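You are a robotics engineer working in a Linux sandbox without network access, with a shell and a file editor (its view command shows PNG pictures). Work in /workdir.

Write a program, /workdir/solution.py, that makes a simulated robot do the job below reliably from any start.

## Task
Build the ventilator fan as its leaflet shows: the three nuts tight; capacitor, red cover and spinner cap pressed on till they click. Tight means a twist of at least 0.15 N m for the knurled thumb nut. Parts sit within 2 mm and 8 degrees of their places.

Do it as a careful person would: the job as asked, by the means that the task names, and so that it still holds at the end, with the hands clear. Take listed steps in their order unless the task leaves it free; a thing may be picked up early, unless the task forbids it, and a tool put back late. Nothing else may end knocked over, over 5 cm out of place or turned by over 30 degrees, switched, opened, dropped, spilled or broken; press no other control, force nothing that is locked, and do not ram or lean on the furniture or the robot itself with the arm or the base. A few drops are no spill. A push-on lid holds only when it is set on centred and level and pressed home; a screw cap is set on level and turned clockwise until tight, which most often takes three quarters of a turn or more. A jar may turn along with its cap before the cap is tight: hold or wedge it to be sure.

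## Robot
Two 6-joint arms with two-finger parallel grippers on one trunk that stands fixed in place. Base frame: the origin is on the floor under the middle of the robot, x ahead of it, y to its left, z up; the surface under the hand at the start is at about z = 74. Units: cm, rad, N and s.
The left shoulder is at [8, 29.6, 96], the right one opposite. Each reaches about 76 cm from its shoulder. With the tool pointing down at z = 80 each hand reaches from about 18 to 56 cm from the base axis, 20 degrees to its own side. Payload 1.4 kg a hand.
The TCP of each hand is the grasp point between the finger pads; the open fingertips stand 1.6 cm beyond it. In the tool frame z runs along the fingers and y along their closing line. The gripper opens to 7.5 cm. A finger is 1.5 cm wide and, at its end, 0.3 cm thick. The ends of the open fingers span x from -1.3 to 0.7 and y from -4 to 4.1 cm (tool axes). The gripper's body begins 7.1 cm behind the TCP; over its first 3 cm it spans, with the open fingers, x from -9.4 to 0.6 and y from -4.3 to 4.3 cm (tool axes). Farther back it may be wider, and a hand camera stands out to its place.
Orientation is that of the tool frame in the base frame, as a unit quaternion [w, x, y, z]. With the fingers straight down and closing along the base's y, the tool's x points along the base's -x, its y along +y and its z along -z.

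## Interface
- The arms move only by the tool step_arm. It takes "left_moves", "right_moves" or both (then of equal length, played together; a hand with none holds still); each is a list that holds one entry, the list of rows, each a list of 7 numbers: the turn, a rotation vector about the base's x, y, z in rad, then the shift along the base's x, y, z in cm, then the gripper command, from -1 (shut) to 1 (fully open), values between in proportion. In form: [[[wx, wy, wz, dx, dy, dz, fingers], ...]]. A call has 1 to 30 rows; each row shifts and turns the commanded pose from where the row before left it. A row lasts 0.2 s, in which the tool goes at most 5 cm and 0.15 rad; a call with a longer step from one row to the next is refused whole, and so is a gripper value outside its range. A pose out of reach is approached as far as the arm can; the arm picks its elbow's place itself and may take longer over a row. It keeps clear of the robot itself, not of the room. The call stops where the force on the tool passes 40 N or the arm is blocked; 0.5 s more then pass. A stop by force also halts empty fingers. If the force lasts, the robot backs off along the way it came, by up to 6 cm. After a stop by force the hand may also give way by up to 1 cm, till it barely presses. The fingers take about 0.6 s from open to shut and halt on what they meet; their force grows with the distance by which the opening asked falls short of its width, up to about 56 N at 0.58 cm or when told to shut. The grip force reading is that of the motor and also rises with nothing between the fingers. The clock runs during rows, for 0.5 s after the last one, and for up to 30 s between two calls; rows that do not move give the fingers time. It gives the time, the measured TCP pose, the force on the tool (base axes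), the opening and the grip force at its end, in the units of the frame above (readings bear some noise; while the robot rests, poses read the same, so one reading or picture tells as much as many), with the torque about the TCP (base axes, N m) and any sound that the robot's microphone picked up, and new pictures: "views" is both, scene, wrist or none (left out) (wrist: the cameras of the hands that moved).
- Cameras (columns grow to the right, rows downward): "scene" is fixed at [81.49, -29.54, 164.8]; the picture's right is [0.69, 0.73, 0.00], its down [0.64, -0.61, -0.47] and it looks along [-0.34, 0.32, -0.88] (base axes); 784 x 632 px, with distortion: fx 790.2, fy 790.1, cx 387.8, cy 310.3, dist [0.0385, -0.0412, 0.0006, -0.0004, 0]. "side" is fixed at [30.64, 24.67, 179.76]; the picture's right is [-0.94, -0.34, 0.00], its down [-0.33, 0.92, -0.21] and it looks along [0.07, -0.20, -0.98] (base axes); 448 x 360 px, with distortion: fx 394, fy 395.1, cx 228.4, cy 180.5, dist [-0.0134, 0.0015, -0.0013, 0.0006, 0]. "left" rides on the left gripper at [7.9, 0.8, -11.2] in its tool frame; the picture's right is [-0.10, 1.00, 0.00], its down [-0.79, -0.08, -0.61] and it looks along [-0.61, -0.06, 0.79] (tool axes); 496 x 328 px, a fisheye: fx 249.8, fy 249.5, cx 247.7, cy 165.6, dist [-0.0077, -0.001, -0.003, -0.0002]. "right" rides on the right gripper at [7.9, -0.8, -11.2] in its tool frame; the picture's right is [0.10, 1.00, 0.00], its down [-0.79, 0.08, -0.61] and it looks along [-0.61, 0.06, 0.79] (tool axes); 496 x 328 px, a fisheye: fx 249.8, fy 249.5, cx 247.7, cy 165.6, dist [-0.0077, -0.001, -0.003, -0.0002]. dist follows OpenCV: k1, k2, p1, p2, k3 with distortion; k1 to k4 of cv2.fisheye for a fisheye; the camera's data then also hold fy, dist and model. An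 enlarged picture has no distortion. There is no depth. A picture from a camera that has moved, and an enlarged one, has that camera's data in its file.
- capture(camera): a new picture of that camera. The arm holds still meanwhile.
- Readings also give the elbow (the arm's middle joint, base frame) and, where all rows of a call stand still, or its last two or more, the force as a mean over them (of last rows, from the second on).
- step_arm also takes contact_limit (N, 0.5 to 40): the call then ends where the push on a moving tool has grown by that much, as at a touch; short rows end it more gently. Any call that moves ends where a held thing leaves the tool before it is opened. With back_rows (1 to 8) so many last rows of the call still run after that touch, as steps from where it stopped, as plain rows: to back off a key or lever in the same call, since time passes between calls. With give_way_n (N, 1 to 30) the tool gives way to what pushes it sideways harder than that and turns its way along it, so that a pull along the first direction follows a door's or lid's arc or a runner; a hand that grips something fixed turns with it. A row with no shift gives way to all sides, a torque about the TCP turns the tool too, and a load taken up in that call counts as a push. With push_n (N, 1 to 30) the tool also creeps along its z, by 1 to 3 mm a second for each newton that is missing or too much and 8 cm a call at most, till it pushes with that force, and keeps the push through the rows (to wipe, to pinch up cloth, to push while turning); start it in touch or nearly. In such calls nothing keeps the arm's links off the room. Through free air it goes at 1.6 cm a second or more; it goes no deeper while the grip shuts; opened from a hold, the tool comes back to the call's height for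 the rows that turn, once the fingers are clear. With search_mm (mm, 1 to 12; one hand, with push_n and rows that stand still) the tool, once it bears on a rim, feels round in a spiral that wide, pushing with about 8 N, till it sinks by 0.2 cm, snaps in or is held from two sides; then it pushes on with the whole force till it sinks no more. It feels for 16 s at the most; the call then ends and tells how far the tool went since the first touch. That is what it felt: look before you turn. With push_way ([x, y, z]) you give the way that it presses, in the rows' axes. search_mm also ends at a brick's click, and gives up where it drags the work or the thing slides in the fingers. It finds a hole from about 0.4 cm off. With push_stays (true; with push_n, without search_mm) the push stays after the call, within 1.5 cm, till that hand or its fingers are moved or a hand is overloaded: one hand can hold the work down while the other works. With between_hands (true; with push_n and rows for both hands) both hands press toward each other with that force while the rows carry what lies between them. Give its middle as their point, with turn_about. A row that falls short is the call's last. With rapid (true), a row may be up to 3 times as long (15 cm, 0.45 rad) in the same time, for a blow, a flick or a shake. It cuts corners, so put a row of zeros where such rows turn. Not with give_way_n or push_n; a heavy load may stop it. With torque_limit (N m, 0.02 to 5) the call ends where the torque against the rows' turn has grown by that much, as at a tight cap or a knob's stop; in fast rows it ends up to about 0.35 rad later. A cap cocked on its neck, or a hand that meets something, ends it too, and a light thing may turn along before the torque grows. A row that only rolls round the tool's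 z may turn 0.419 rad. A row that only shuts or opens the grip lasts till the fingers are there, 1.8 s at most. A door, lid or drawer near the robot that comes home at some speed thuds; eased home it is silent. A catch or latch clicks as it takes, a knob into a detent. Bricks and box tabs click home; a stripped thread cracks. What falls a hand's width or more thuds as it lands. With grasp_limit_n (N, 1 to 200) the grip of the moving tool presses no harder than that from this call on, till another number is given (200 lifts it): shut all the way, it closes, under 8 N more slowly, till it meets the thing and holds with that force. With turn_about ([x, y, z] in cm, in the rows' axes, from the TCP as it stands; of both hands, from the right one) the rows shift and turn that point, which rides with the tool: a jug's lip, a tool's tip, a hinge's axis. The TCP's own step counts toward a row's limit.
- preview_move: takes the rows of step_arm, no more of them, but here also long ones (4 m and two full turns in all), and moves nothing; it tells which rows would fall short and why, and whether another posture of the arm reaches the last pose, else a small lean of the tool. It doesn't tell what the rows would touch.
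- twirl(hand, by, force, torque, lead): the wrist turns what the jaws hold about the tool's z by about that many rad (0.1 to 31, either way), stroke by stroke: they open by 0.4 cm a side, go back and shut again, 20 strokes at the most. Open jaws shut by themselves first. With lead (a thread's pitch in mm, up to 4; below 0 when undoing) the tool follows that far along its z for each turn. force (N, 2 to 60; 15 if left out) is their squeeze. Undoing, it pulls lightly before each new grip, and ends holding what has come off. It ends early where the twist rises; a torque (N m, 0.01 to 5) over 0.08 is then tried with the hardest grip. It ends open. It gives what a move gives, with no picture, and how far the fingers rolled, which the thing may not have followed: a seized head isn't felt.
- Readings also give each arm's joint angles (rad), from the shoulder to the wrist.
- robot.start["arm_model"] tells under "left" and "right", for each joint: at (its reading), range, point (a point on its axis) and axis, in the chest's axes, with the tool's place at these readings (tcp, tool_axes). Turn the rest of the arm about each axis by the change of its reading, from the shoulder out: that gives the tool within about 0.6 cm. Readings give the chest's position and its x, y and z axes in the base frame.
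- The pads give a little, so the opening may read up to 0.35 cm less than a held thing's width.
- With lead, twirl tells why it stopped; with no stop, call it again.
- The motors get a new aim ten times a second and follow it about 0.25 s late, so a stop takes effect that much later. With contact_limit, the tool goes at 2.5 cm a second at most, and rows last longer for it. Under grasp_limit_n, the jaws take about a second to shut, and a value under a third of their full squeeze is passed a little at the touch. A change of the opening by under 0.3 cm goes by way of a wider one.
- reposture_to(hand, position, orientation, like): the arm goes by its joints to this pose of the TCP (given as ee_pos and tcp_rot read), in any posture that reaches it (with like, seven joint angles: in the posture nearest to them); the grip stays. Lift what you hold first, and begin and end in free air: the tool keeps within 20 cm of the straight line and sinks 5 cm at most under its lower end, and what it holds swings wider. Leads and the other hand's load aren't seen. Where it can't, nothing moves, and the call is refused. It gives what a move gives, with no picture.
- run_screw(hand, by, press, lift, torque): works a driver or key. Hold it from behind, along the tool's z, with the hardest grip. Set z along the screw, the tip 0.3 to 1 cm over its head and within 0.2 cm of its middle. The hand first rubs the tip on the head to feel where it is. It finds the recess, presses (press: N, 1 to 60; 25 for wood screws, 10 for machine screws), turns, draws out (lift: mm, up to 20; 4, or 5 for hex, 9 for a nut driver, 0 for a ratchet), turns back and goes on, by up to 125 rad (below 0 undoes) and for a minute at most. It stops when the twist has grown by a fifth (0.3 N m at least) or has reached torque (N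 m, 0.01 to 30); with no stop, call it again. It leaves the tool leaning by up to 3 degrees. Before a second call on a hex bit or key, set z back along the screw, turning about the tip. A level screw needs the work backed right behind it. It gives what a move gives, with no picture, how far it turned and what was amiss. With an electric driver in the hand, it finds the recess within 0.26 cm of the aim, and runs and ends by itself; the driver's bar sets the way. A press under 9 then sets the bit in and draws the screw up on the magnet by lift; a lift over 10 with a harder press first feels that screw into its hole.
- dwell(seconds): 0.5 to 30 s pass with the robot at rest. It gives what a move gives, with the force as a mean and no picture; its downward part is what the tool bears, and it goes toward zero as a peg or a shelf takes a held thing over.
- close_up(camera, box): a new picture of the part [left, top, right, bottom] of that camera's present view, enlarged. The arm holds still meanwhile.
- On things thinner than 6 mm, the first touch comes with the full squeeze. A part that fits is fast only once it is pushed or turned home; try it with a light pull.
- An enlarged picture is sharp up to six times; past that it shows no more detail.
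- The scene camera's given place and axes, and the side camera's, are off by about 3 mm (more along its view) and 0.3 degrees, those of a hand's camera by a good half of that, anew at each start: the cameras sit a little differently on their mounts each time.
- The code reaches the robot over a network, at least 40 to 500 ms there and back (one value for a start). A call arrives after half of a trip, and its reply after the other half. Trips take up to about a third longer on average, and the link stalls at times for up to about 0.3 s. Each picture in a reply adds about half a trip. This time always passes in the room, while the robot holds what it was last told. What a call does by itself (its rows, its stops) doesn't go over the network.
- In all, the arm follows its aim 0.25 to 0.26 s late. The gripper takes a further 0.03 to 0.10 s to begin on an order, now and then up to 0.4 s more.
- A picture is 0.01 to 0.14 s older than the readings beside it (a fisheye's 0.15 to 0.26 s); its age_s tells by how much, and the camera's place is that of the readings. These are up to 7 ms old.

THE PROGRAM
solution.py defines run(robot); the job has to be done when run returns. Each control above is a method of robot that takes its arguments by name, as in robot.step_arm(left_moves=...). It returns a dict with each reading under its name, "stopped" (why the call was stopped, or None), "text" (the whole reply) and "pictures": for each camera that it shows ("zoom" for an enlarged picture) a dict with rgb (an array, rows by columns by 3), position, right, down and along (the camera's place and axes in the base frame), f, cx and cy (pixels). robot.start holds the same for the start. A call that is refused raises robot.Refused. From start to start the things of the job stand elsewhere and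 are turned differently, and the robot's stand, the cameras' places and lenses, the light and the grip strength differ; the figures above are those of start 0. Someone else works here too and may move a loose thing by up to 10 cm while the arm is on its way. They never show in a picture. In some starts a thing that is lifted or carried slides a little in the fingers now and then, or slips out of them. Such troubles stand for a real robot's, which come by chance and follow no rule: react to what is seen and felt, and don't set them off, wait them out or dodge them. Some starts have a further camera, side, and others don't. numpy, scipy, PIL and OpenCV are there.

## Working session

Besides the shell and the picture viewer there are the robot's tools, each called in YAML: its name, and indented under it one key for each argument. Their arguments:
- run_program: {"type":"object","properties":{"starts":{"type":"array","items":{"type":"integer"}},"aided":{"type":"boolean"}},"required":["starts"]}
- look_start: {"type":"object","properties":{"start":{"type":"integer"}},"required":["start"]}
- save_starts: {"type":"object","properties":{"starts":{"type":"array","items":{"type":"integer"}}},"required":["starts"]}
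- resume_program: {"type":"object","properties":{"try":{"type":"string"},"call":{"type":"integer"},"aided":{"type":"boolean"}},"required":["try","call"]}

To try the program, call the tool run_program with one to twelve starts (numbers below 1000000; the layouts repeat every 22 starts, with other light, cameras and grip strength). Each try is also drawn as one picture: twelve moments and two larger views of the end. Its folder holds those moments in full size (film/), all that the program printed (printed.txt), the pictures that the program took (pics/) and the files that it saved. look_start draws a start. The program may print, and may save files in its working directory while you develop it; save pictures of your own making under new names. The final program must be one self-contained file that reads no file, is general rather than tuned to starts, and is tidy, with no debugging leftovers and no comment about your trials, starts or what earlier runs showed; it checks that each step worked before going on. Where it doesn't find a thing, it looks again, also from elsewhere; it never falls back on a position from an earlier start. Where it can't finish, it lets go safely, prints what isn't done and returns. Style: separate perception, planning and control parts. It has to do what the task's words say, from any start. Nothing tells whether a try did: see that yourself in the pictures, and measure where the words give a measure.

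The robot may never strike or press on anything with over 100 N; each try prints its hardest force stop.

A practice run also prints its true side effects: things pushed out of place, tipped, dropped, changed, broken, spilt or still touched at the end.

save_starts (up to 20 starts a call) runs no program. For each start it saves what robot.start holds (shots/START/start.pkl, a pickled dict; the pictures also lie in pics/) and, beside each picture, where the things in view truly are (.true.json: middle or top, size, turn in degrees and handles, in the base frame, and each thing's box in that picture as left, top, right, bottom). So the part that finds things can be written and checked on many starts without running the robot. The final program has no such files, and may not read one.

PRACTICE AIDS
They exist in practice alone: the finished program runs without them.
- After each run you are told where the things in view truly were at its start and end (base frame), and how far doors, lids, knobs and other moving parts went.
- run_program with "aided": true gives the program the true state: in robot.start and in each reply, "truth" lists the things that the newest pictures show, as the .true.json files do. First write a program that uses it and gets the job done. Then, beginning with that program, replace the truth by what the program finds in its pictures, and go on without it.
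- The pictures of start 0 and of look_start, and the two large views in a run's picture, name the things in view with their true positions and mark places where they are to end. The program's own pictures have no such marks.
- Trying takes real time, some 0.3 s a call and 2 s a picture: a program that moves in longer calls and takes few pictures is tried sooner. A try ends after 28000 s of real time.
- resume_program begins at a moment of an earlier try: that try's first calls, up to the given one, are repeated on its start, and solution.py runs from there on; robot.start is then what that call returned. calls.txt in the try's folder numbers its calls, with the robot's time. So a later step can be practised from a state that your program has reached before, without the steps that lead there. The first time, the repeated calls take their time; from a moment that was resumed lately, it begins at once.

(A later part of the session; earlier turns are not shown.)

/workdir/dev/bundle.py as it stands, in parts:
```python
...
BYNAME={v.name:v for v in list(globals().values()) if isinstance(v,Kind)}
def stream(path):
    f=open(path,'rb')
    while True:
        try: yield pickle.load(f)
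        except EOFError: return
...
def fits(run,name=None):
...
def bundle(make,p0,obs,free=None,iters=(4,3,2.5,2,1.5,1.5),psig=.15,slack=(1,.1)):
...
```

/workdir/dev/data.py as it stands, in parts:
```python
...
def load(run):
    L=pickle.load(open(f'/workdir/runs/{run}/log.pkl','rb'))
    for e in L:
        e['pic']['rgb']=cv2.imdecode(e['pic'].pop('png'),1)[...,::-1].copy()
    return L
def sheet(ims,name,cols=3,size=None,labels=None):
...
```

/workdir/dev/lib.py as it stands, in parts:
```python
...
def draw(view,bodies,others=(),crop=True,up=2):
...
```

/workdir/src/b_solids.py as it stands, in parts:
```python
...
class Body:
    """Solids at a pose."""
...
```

View /workdir/v/a.jpg

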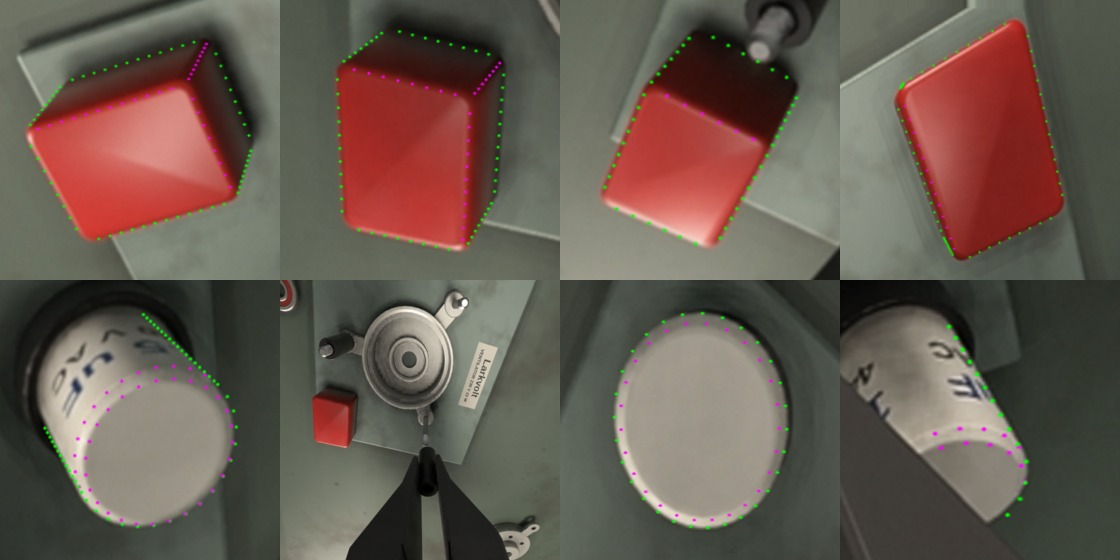

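```bash
cd /workdir; export OPENBLAS_NUM_THREADS=1; cat > /tmp/a.py <<'E'
exec(open('/workdir/dev/bundle.py').read())
F=fits('008_start22');ims=[];L=[]
for n in (121,123,85,86,88,97,48,49,50,53,156,158,268,270,298,300,322,149,290,256):
  for e in F:
    if e['n']==n and e['name']!=['frame']:
        ims.append(draw(e['view'],[Body(BYNAME[e['name'][0]].solids,e['at'])],e['others']));L.append('%d %.2f'%(n,e['score']))
sheet(ims,'a',4,320,L)
E
time python /tmp/a.py | grep -v score
```

```text
real	0m1.055s
user	0m0.899s
sys	0m0.142s
```

View /workdir/v/a.jpg

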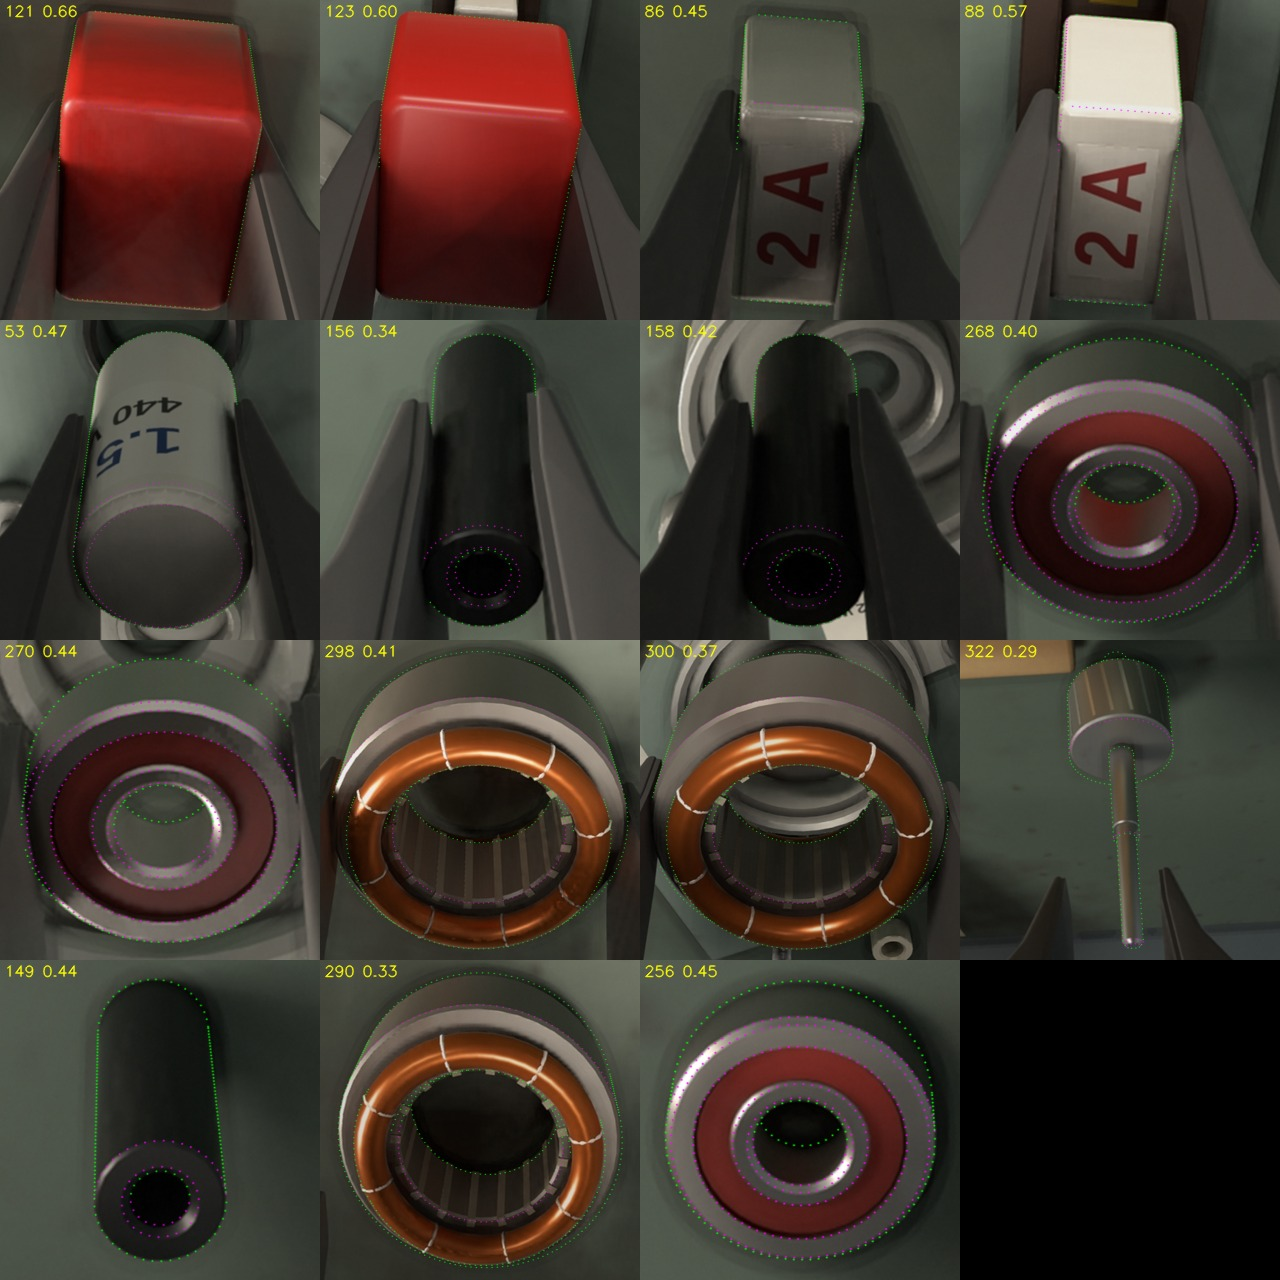

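```bash
cd /workdir; export OPENBLAS_NUM_THREADS=1; cat > /tmp/a.py <<'E'
exec(open('/workdir/dev/bundle.py').read())
ims=[]
for st in (2,3,4,10,17,0):
    L=load('005_start%d'%st)
    if st==2: print([(k,v) for k,v in L[0].items() if k in('tag',)],list(L[0].keys()),[e.get('tag') for e in L])
    ims.append([e for e in L if 'full' in str(e.get('tag'))][0]['pic']['rgb'])
sheet(ims,'a',2,700)
E
time python /tmp/a.py | grep -v score
```

```text
[('tag', 'full')] ['cam', 'box', 'tag', 'pic', 'read'] ['full', 'full', 'tile', 'tile', 'tile', 'tile', 'tile', 'tile', 'tile', 'tile', 'tile', 'frame', 'frame', 'pose', 'posez', 'pose', 'posez', 'pose', 'posez', 'pose', 'posez', 'pose', 'posez', 'pose', 'posez', 'pose', 'posez', 'pose', 'posez', 'pose', 'posez', 'pose', 'posez', 'pose', 'posez', 'pose', 'posez', 'pose', 'posez', 'pose', 'posez']
real	0m1.034s
user	0m0.841s
sys	0m0.126s
```

View /workdir/v/a.jpg

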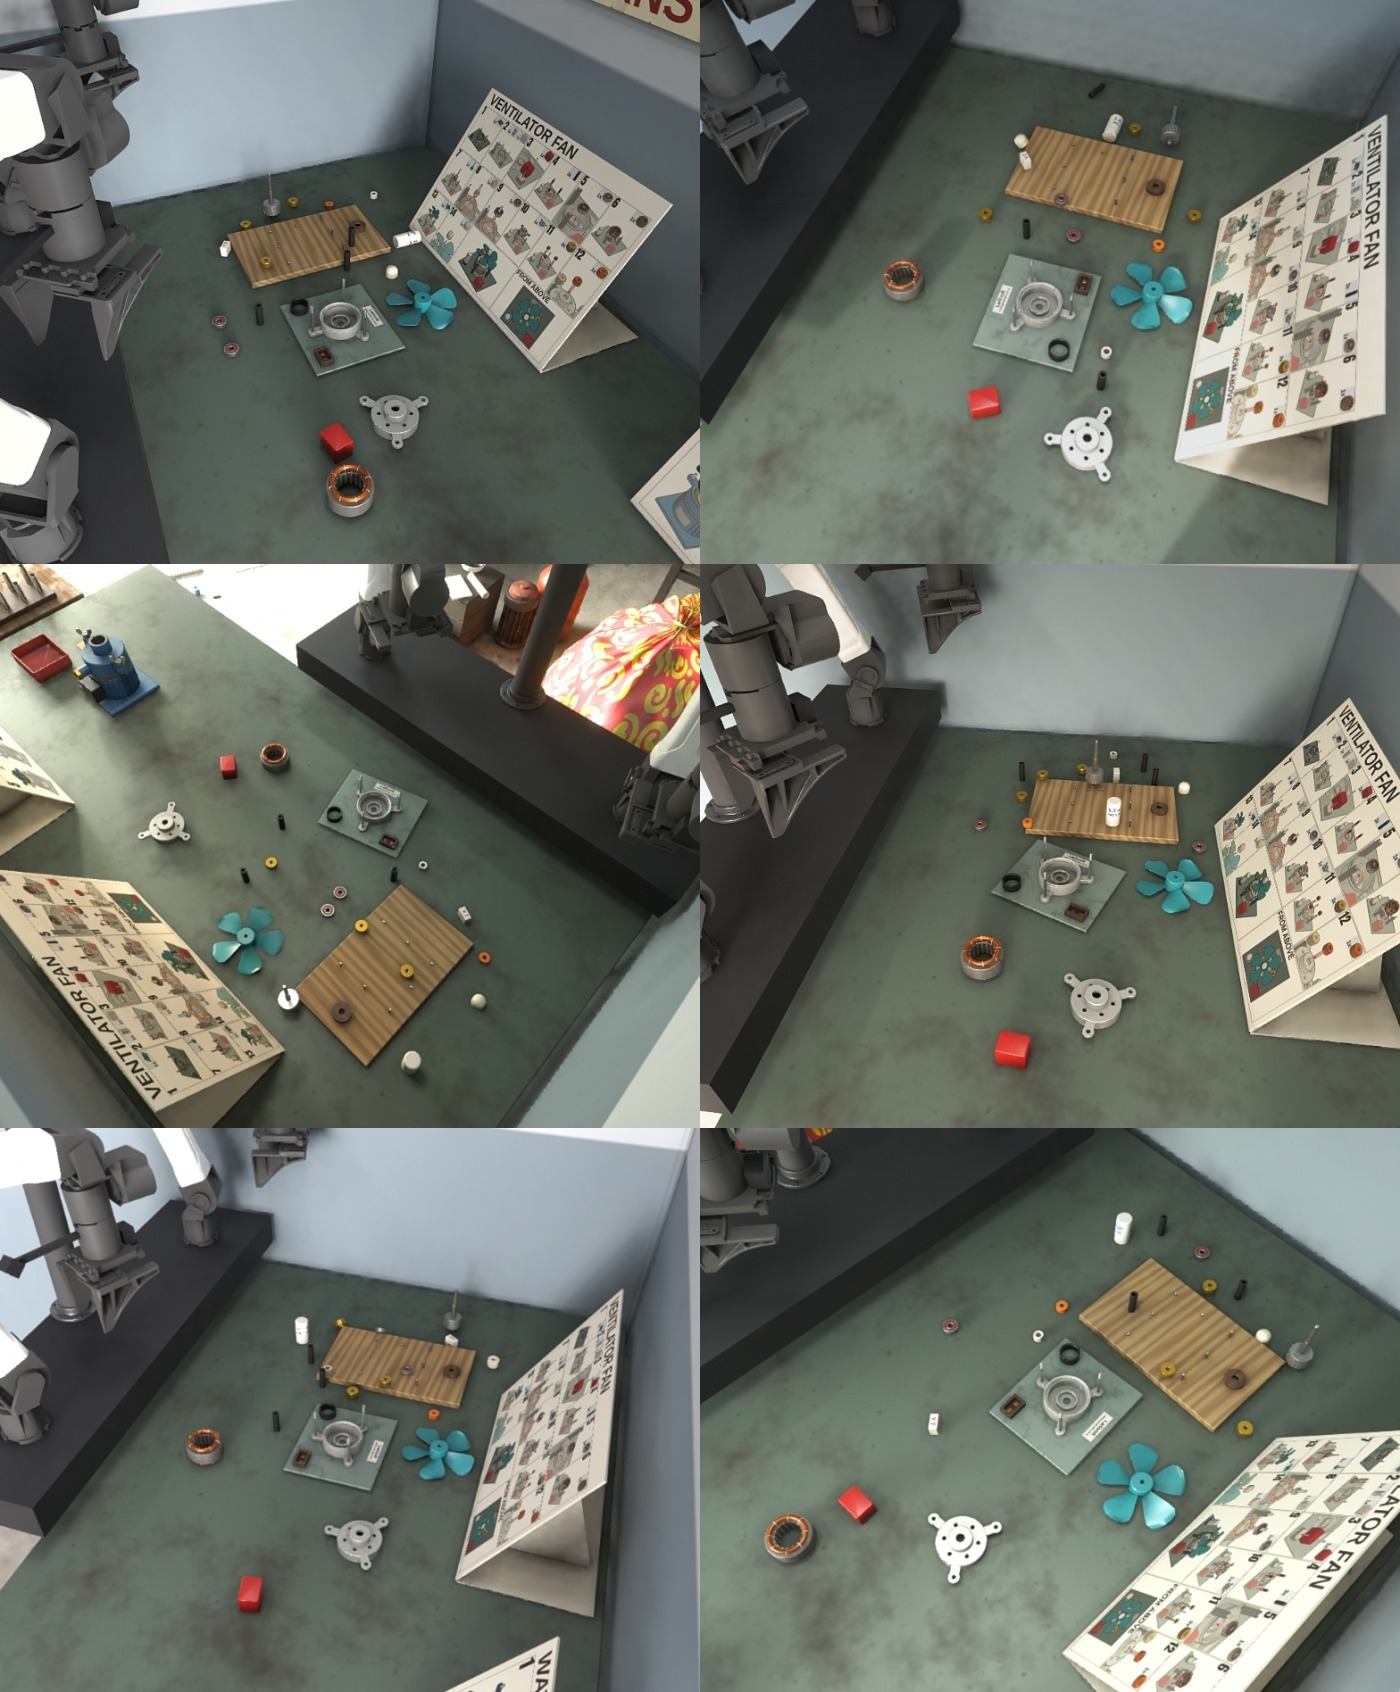

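```bash
cd /workdir; export OPENBLAS_NUM_THREADS=1; cat > /tmp/a.py <<'E'
exec(open('/workdir/dev/bundle.py').read())
for run,rng,h in (('008_start0',range(73,84),'left'),('008_start0',range(150,158),'right'),('008_start22',list(range(247,254))+list(range(283,288)),'left')):
  R=list(stream(f'runs/{run}/replies.pkl'));print()
  for n in rng:
    c,k,r=R[n-1]
    if c=='step_arm':
        m=np.array(k[h+'_moves'][0]);print(n,len(m),m[:,3:6].sum(0),m[-1,6].round(2),{a:b for a,b in k.items() if 'moves' not in a},r['t'],r[h+'_ee_pos'],r[h+'_ft_force'],r[h+'_gripper_width'],r[h+'_grasp_force'],r['stopped'])
print(list(stream(f'runs/008_start0/replies.pkl'))[78][2]['text'])
E
python /tmp/a.py | cut -c1-230
```

```text
73 2 [ 0.  -0.  -0.5] -1.0 {} 103.6 [31.45, 5.51, 79.2] [-2.9, 1.6, 3.5] 2.36 55.9 None
74 3 [0. 0. 0.] -1.0 {'push_n': 8, 'search_mm': 4, 'push_way': [0, 0, -1]} 107.8 [31.37, 5.56, 78.35] [1.0, -0.9, 0.4] 2.36 56.1 stopped in row 3 (left hand): it sank and bears again, or is held from two sides; the commanded pose 
75 2 [ 0.09 -0.05 -0.45] -1.0 {} 108.9 [31.46, 5.52, 78.29] [-1.8, 1.4, 2.6] 2.36 56.2 None
76 1 [ 0.   -0.   -0.09] -1.0 {} 109.8 [31.45, 5.5, 78.29] [-3.2, 3.2, 3.6] 2.36 56.3 None
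78 8 [0. 0. 0.] -1.0 {'push_n': 10} 112.4 [31.46, 5.53, 78.2] [-3.4, 1.9, 9.9] 2.36 55.8 None
79 8 [0. 0. 0.] -1.0 {'push_n': 25} 114.8 [31.43, 5.52, 78.01] [-5.1, 6.1, 21.9] 2.36 56.3 None
81 2 [0. 0. 0.] -0.18 {} 116.2 [31.75, 5.13, 76.38] [-2.8, 3.2, 3.1] 3.84 0.1 stopped in row 1 (left hand): the force on the tool passed its limit at 40 N (the readings are from after the stop); the commanded pose is now the measu
82 8 [-0.32  0.35  6.09] -0.18 {} 118.0 [31.67, 5.2, 79.55] [0.4, 0.1, 0.0] 3.04 0.0 stopped in row 6 (left hand): the held thing left the tool; the commanded pose is now the measured one

150 3 [0. 0. 0.] -1.0 {'push_n': 8, 'search_mm': 4, 'push_way': [0, 0, -1]} 292.5 [31.0, -4.63, 78.01] [-0.2, 0.0, -2.4] 2.84 56.2 stopped in row 3 (right hand): it sank and bears again, or is held from two sides; the commanded po
152 8 [0. 0. 0.] -1.0 {'push_n': 10} 295.1 [31.01, -4.66, 77.81] [-2.2, -3.2, 10.4] 2.84 56.0 None
153 8 [0. 0. 0.] -1.0 {'push_n': 25} 297.5 [31.03, -4.66, 77.64] [-6.7, -5.8, 23.3] 2.84 56.1 None
155 2 [0. 0. 0.] -0.06 {} 299.1 [31.31, -4.31, 76.54] [-0.9, 0.5, 15.5] 3.56 1.7 None
156 4 [-0.   -0.06  2.  ] -0.06 {} 300.6 [31.37, -4.31, 76.72] [2.1, 3.2, 4.1] 3.54 0.6 None

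247 2 [ 0.   -0.01 -0.75] -1.0 {} 379.3 [38.56, 3.82, 83.91] [1.4, -2.9, 1.2] 1.05 56.0 None
248 2 [ 0.  -0.  -0.5] -1.0 {} 380.5 [38.61, 3.71, 83.49] [0.6, -0.8, 1.5] 1.05 56.4 None
249 3 [0. 0. 0.] -1.0 {'push_n': 8, 'search_mm': 4, 'push_way': [0, 0, -1]} 401.2 [38.49, 3.54, 78.31] [-2.7, 1.5, 11.9] 1.05 56.4 None
250 1 [ 0.07  0.13 -0.07] -1.0 {} 402.1 [38.62, 3.62, 78.28] [-4.0, 2.6, 11.9] 1.05 56.4 None
252 2 [0. 0. 0.] -0.53 {} 403.7 [38.32, 4.02, 77.2] [-2.4, 2.2, 6.6] 1.79 0.6 None
253 5 [-0.03 -0.04  3.49] -0.53 {} 405.4 [38.13, 4.04, 78.41] [0.8, 0.2, -1.7] 1.79 0.5 None
283 2 [ 0.   -0.01 -0.73] -1.0 {} 442.8 [35.98, -0.67, 77.54] [2.3, -2.9, 2.0] 2.27 56.3 None
285 2 [0. 0. 0.] -0.21 {} 445.0 [36.02, -0.62, 77.41] [0.8, 0.7, 1.3] 3.07 11.7 None
286 4 [ 0.01 -0.06  2.38] -0.21 {} 446.7 [35.92, -0.47, 78.87] [0.9, -0.9, 0.0] 2.95 0.0 stopped in row 4 (left hand): the held thing left the tool; the commanded pose is now the measured one
t: 114.8
left_ee_pos: [31.43, 5.52, 78.01]
left_tcp_rot: [-0.004, 0.41, 0.912, -0.008]
left_ft_force: [-5.1, 6.1, 21.9]
left_mean force: [-4.57, 4.42, 20.18]
left_wrist_torque: [-0.1, -0.18, -0.02]
left_gripper_width: 2.36
left_grasp_force: 56.3
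left_joint angles: [0.768, 0.696, 0.0, 1.716, 0.733, 1.553, -0.077]
left_elbow: [19.87, 16.91, 116.19]
right_ee_pos: [17.83, -21.71, 104.54]
right_tcp_rot: [0.095, -0.297, 0.95, 0.031]
right_ft_force: [0.7, -0.1, 0.2]
right_mean force: [-0.02, 0.23, -0.09]
right_wrist_torque: [-0.02, -0.03, 0.01]
right_gripper_width: 7.49
right_grasp_force: 0.1
right_joint angles: [0.607, -0.45, 0.0, 1.89, 1.503, 1.569, 0.002]
right_elbow: [-1.83, -35.44, 119.78]
left joints allow a turn about the tool's z of: [1.92, -2.094]
chest position: [-0.02, -0.01, 96.0]
chest axes: [[1.0, 0.0, 0.0003], [0.0, 1.0, 0.0], [-0.0003, 0.0, 1.0]]
```

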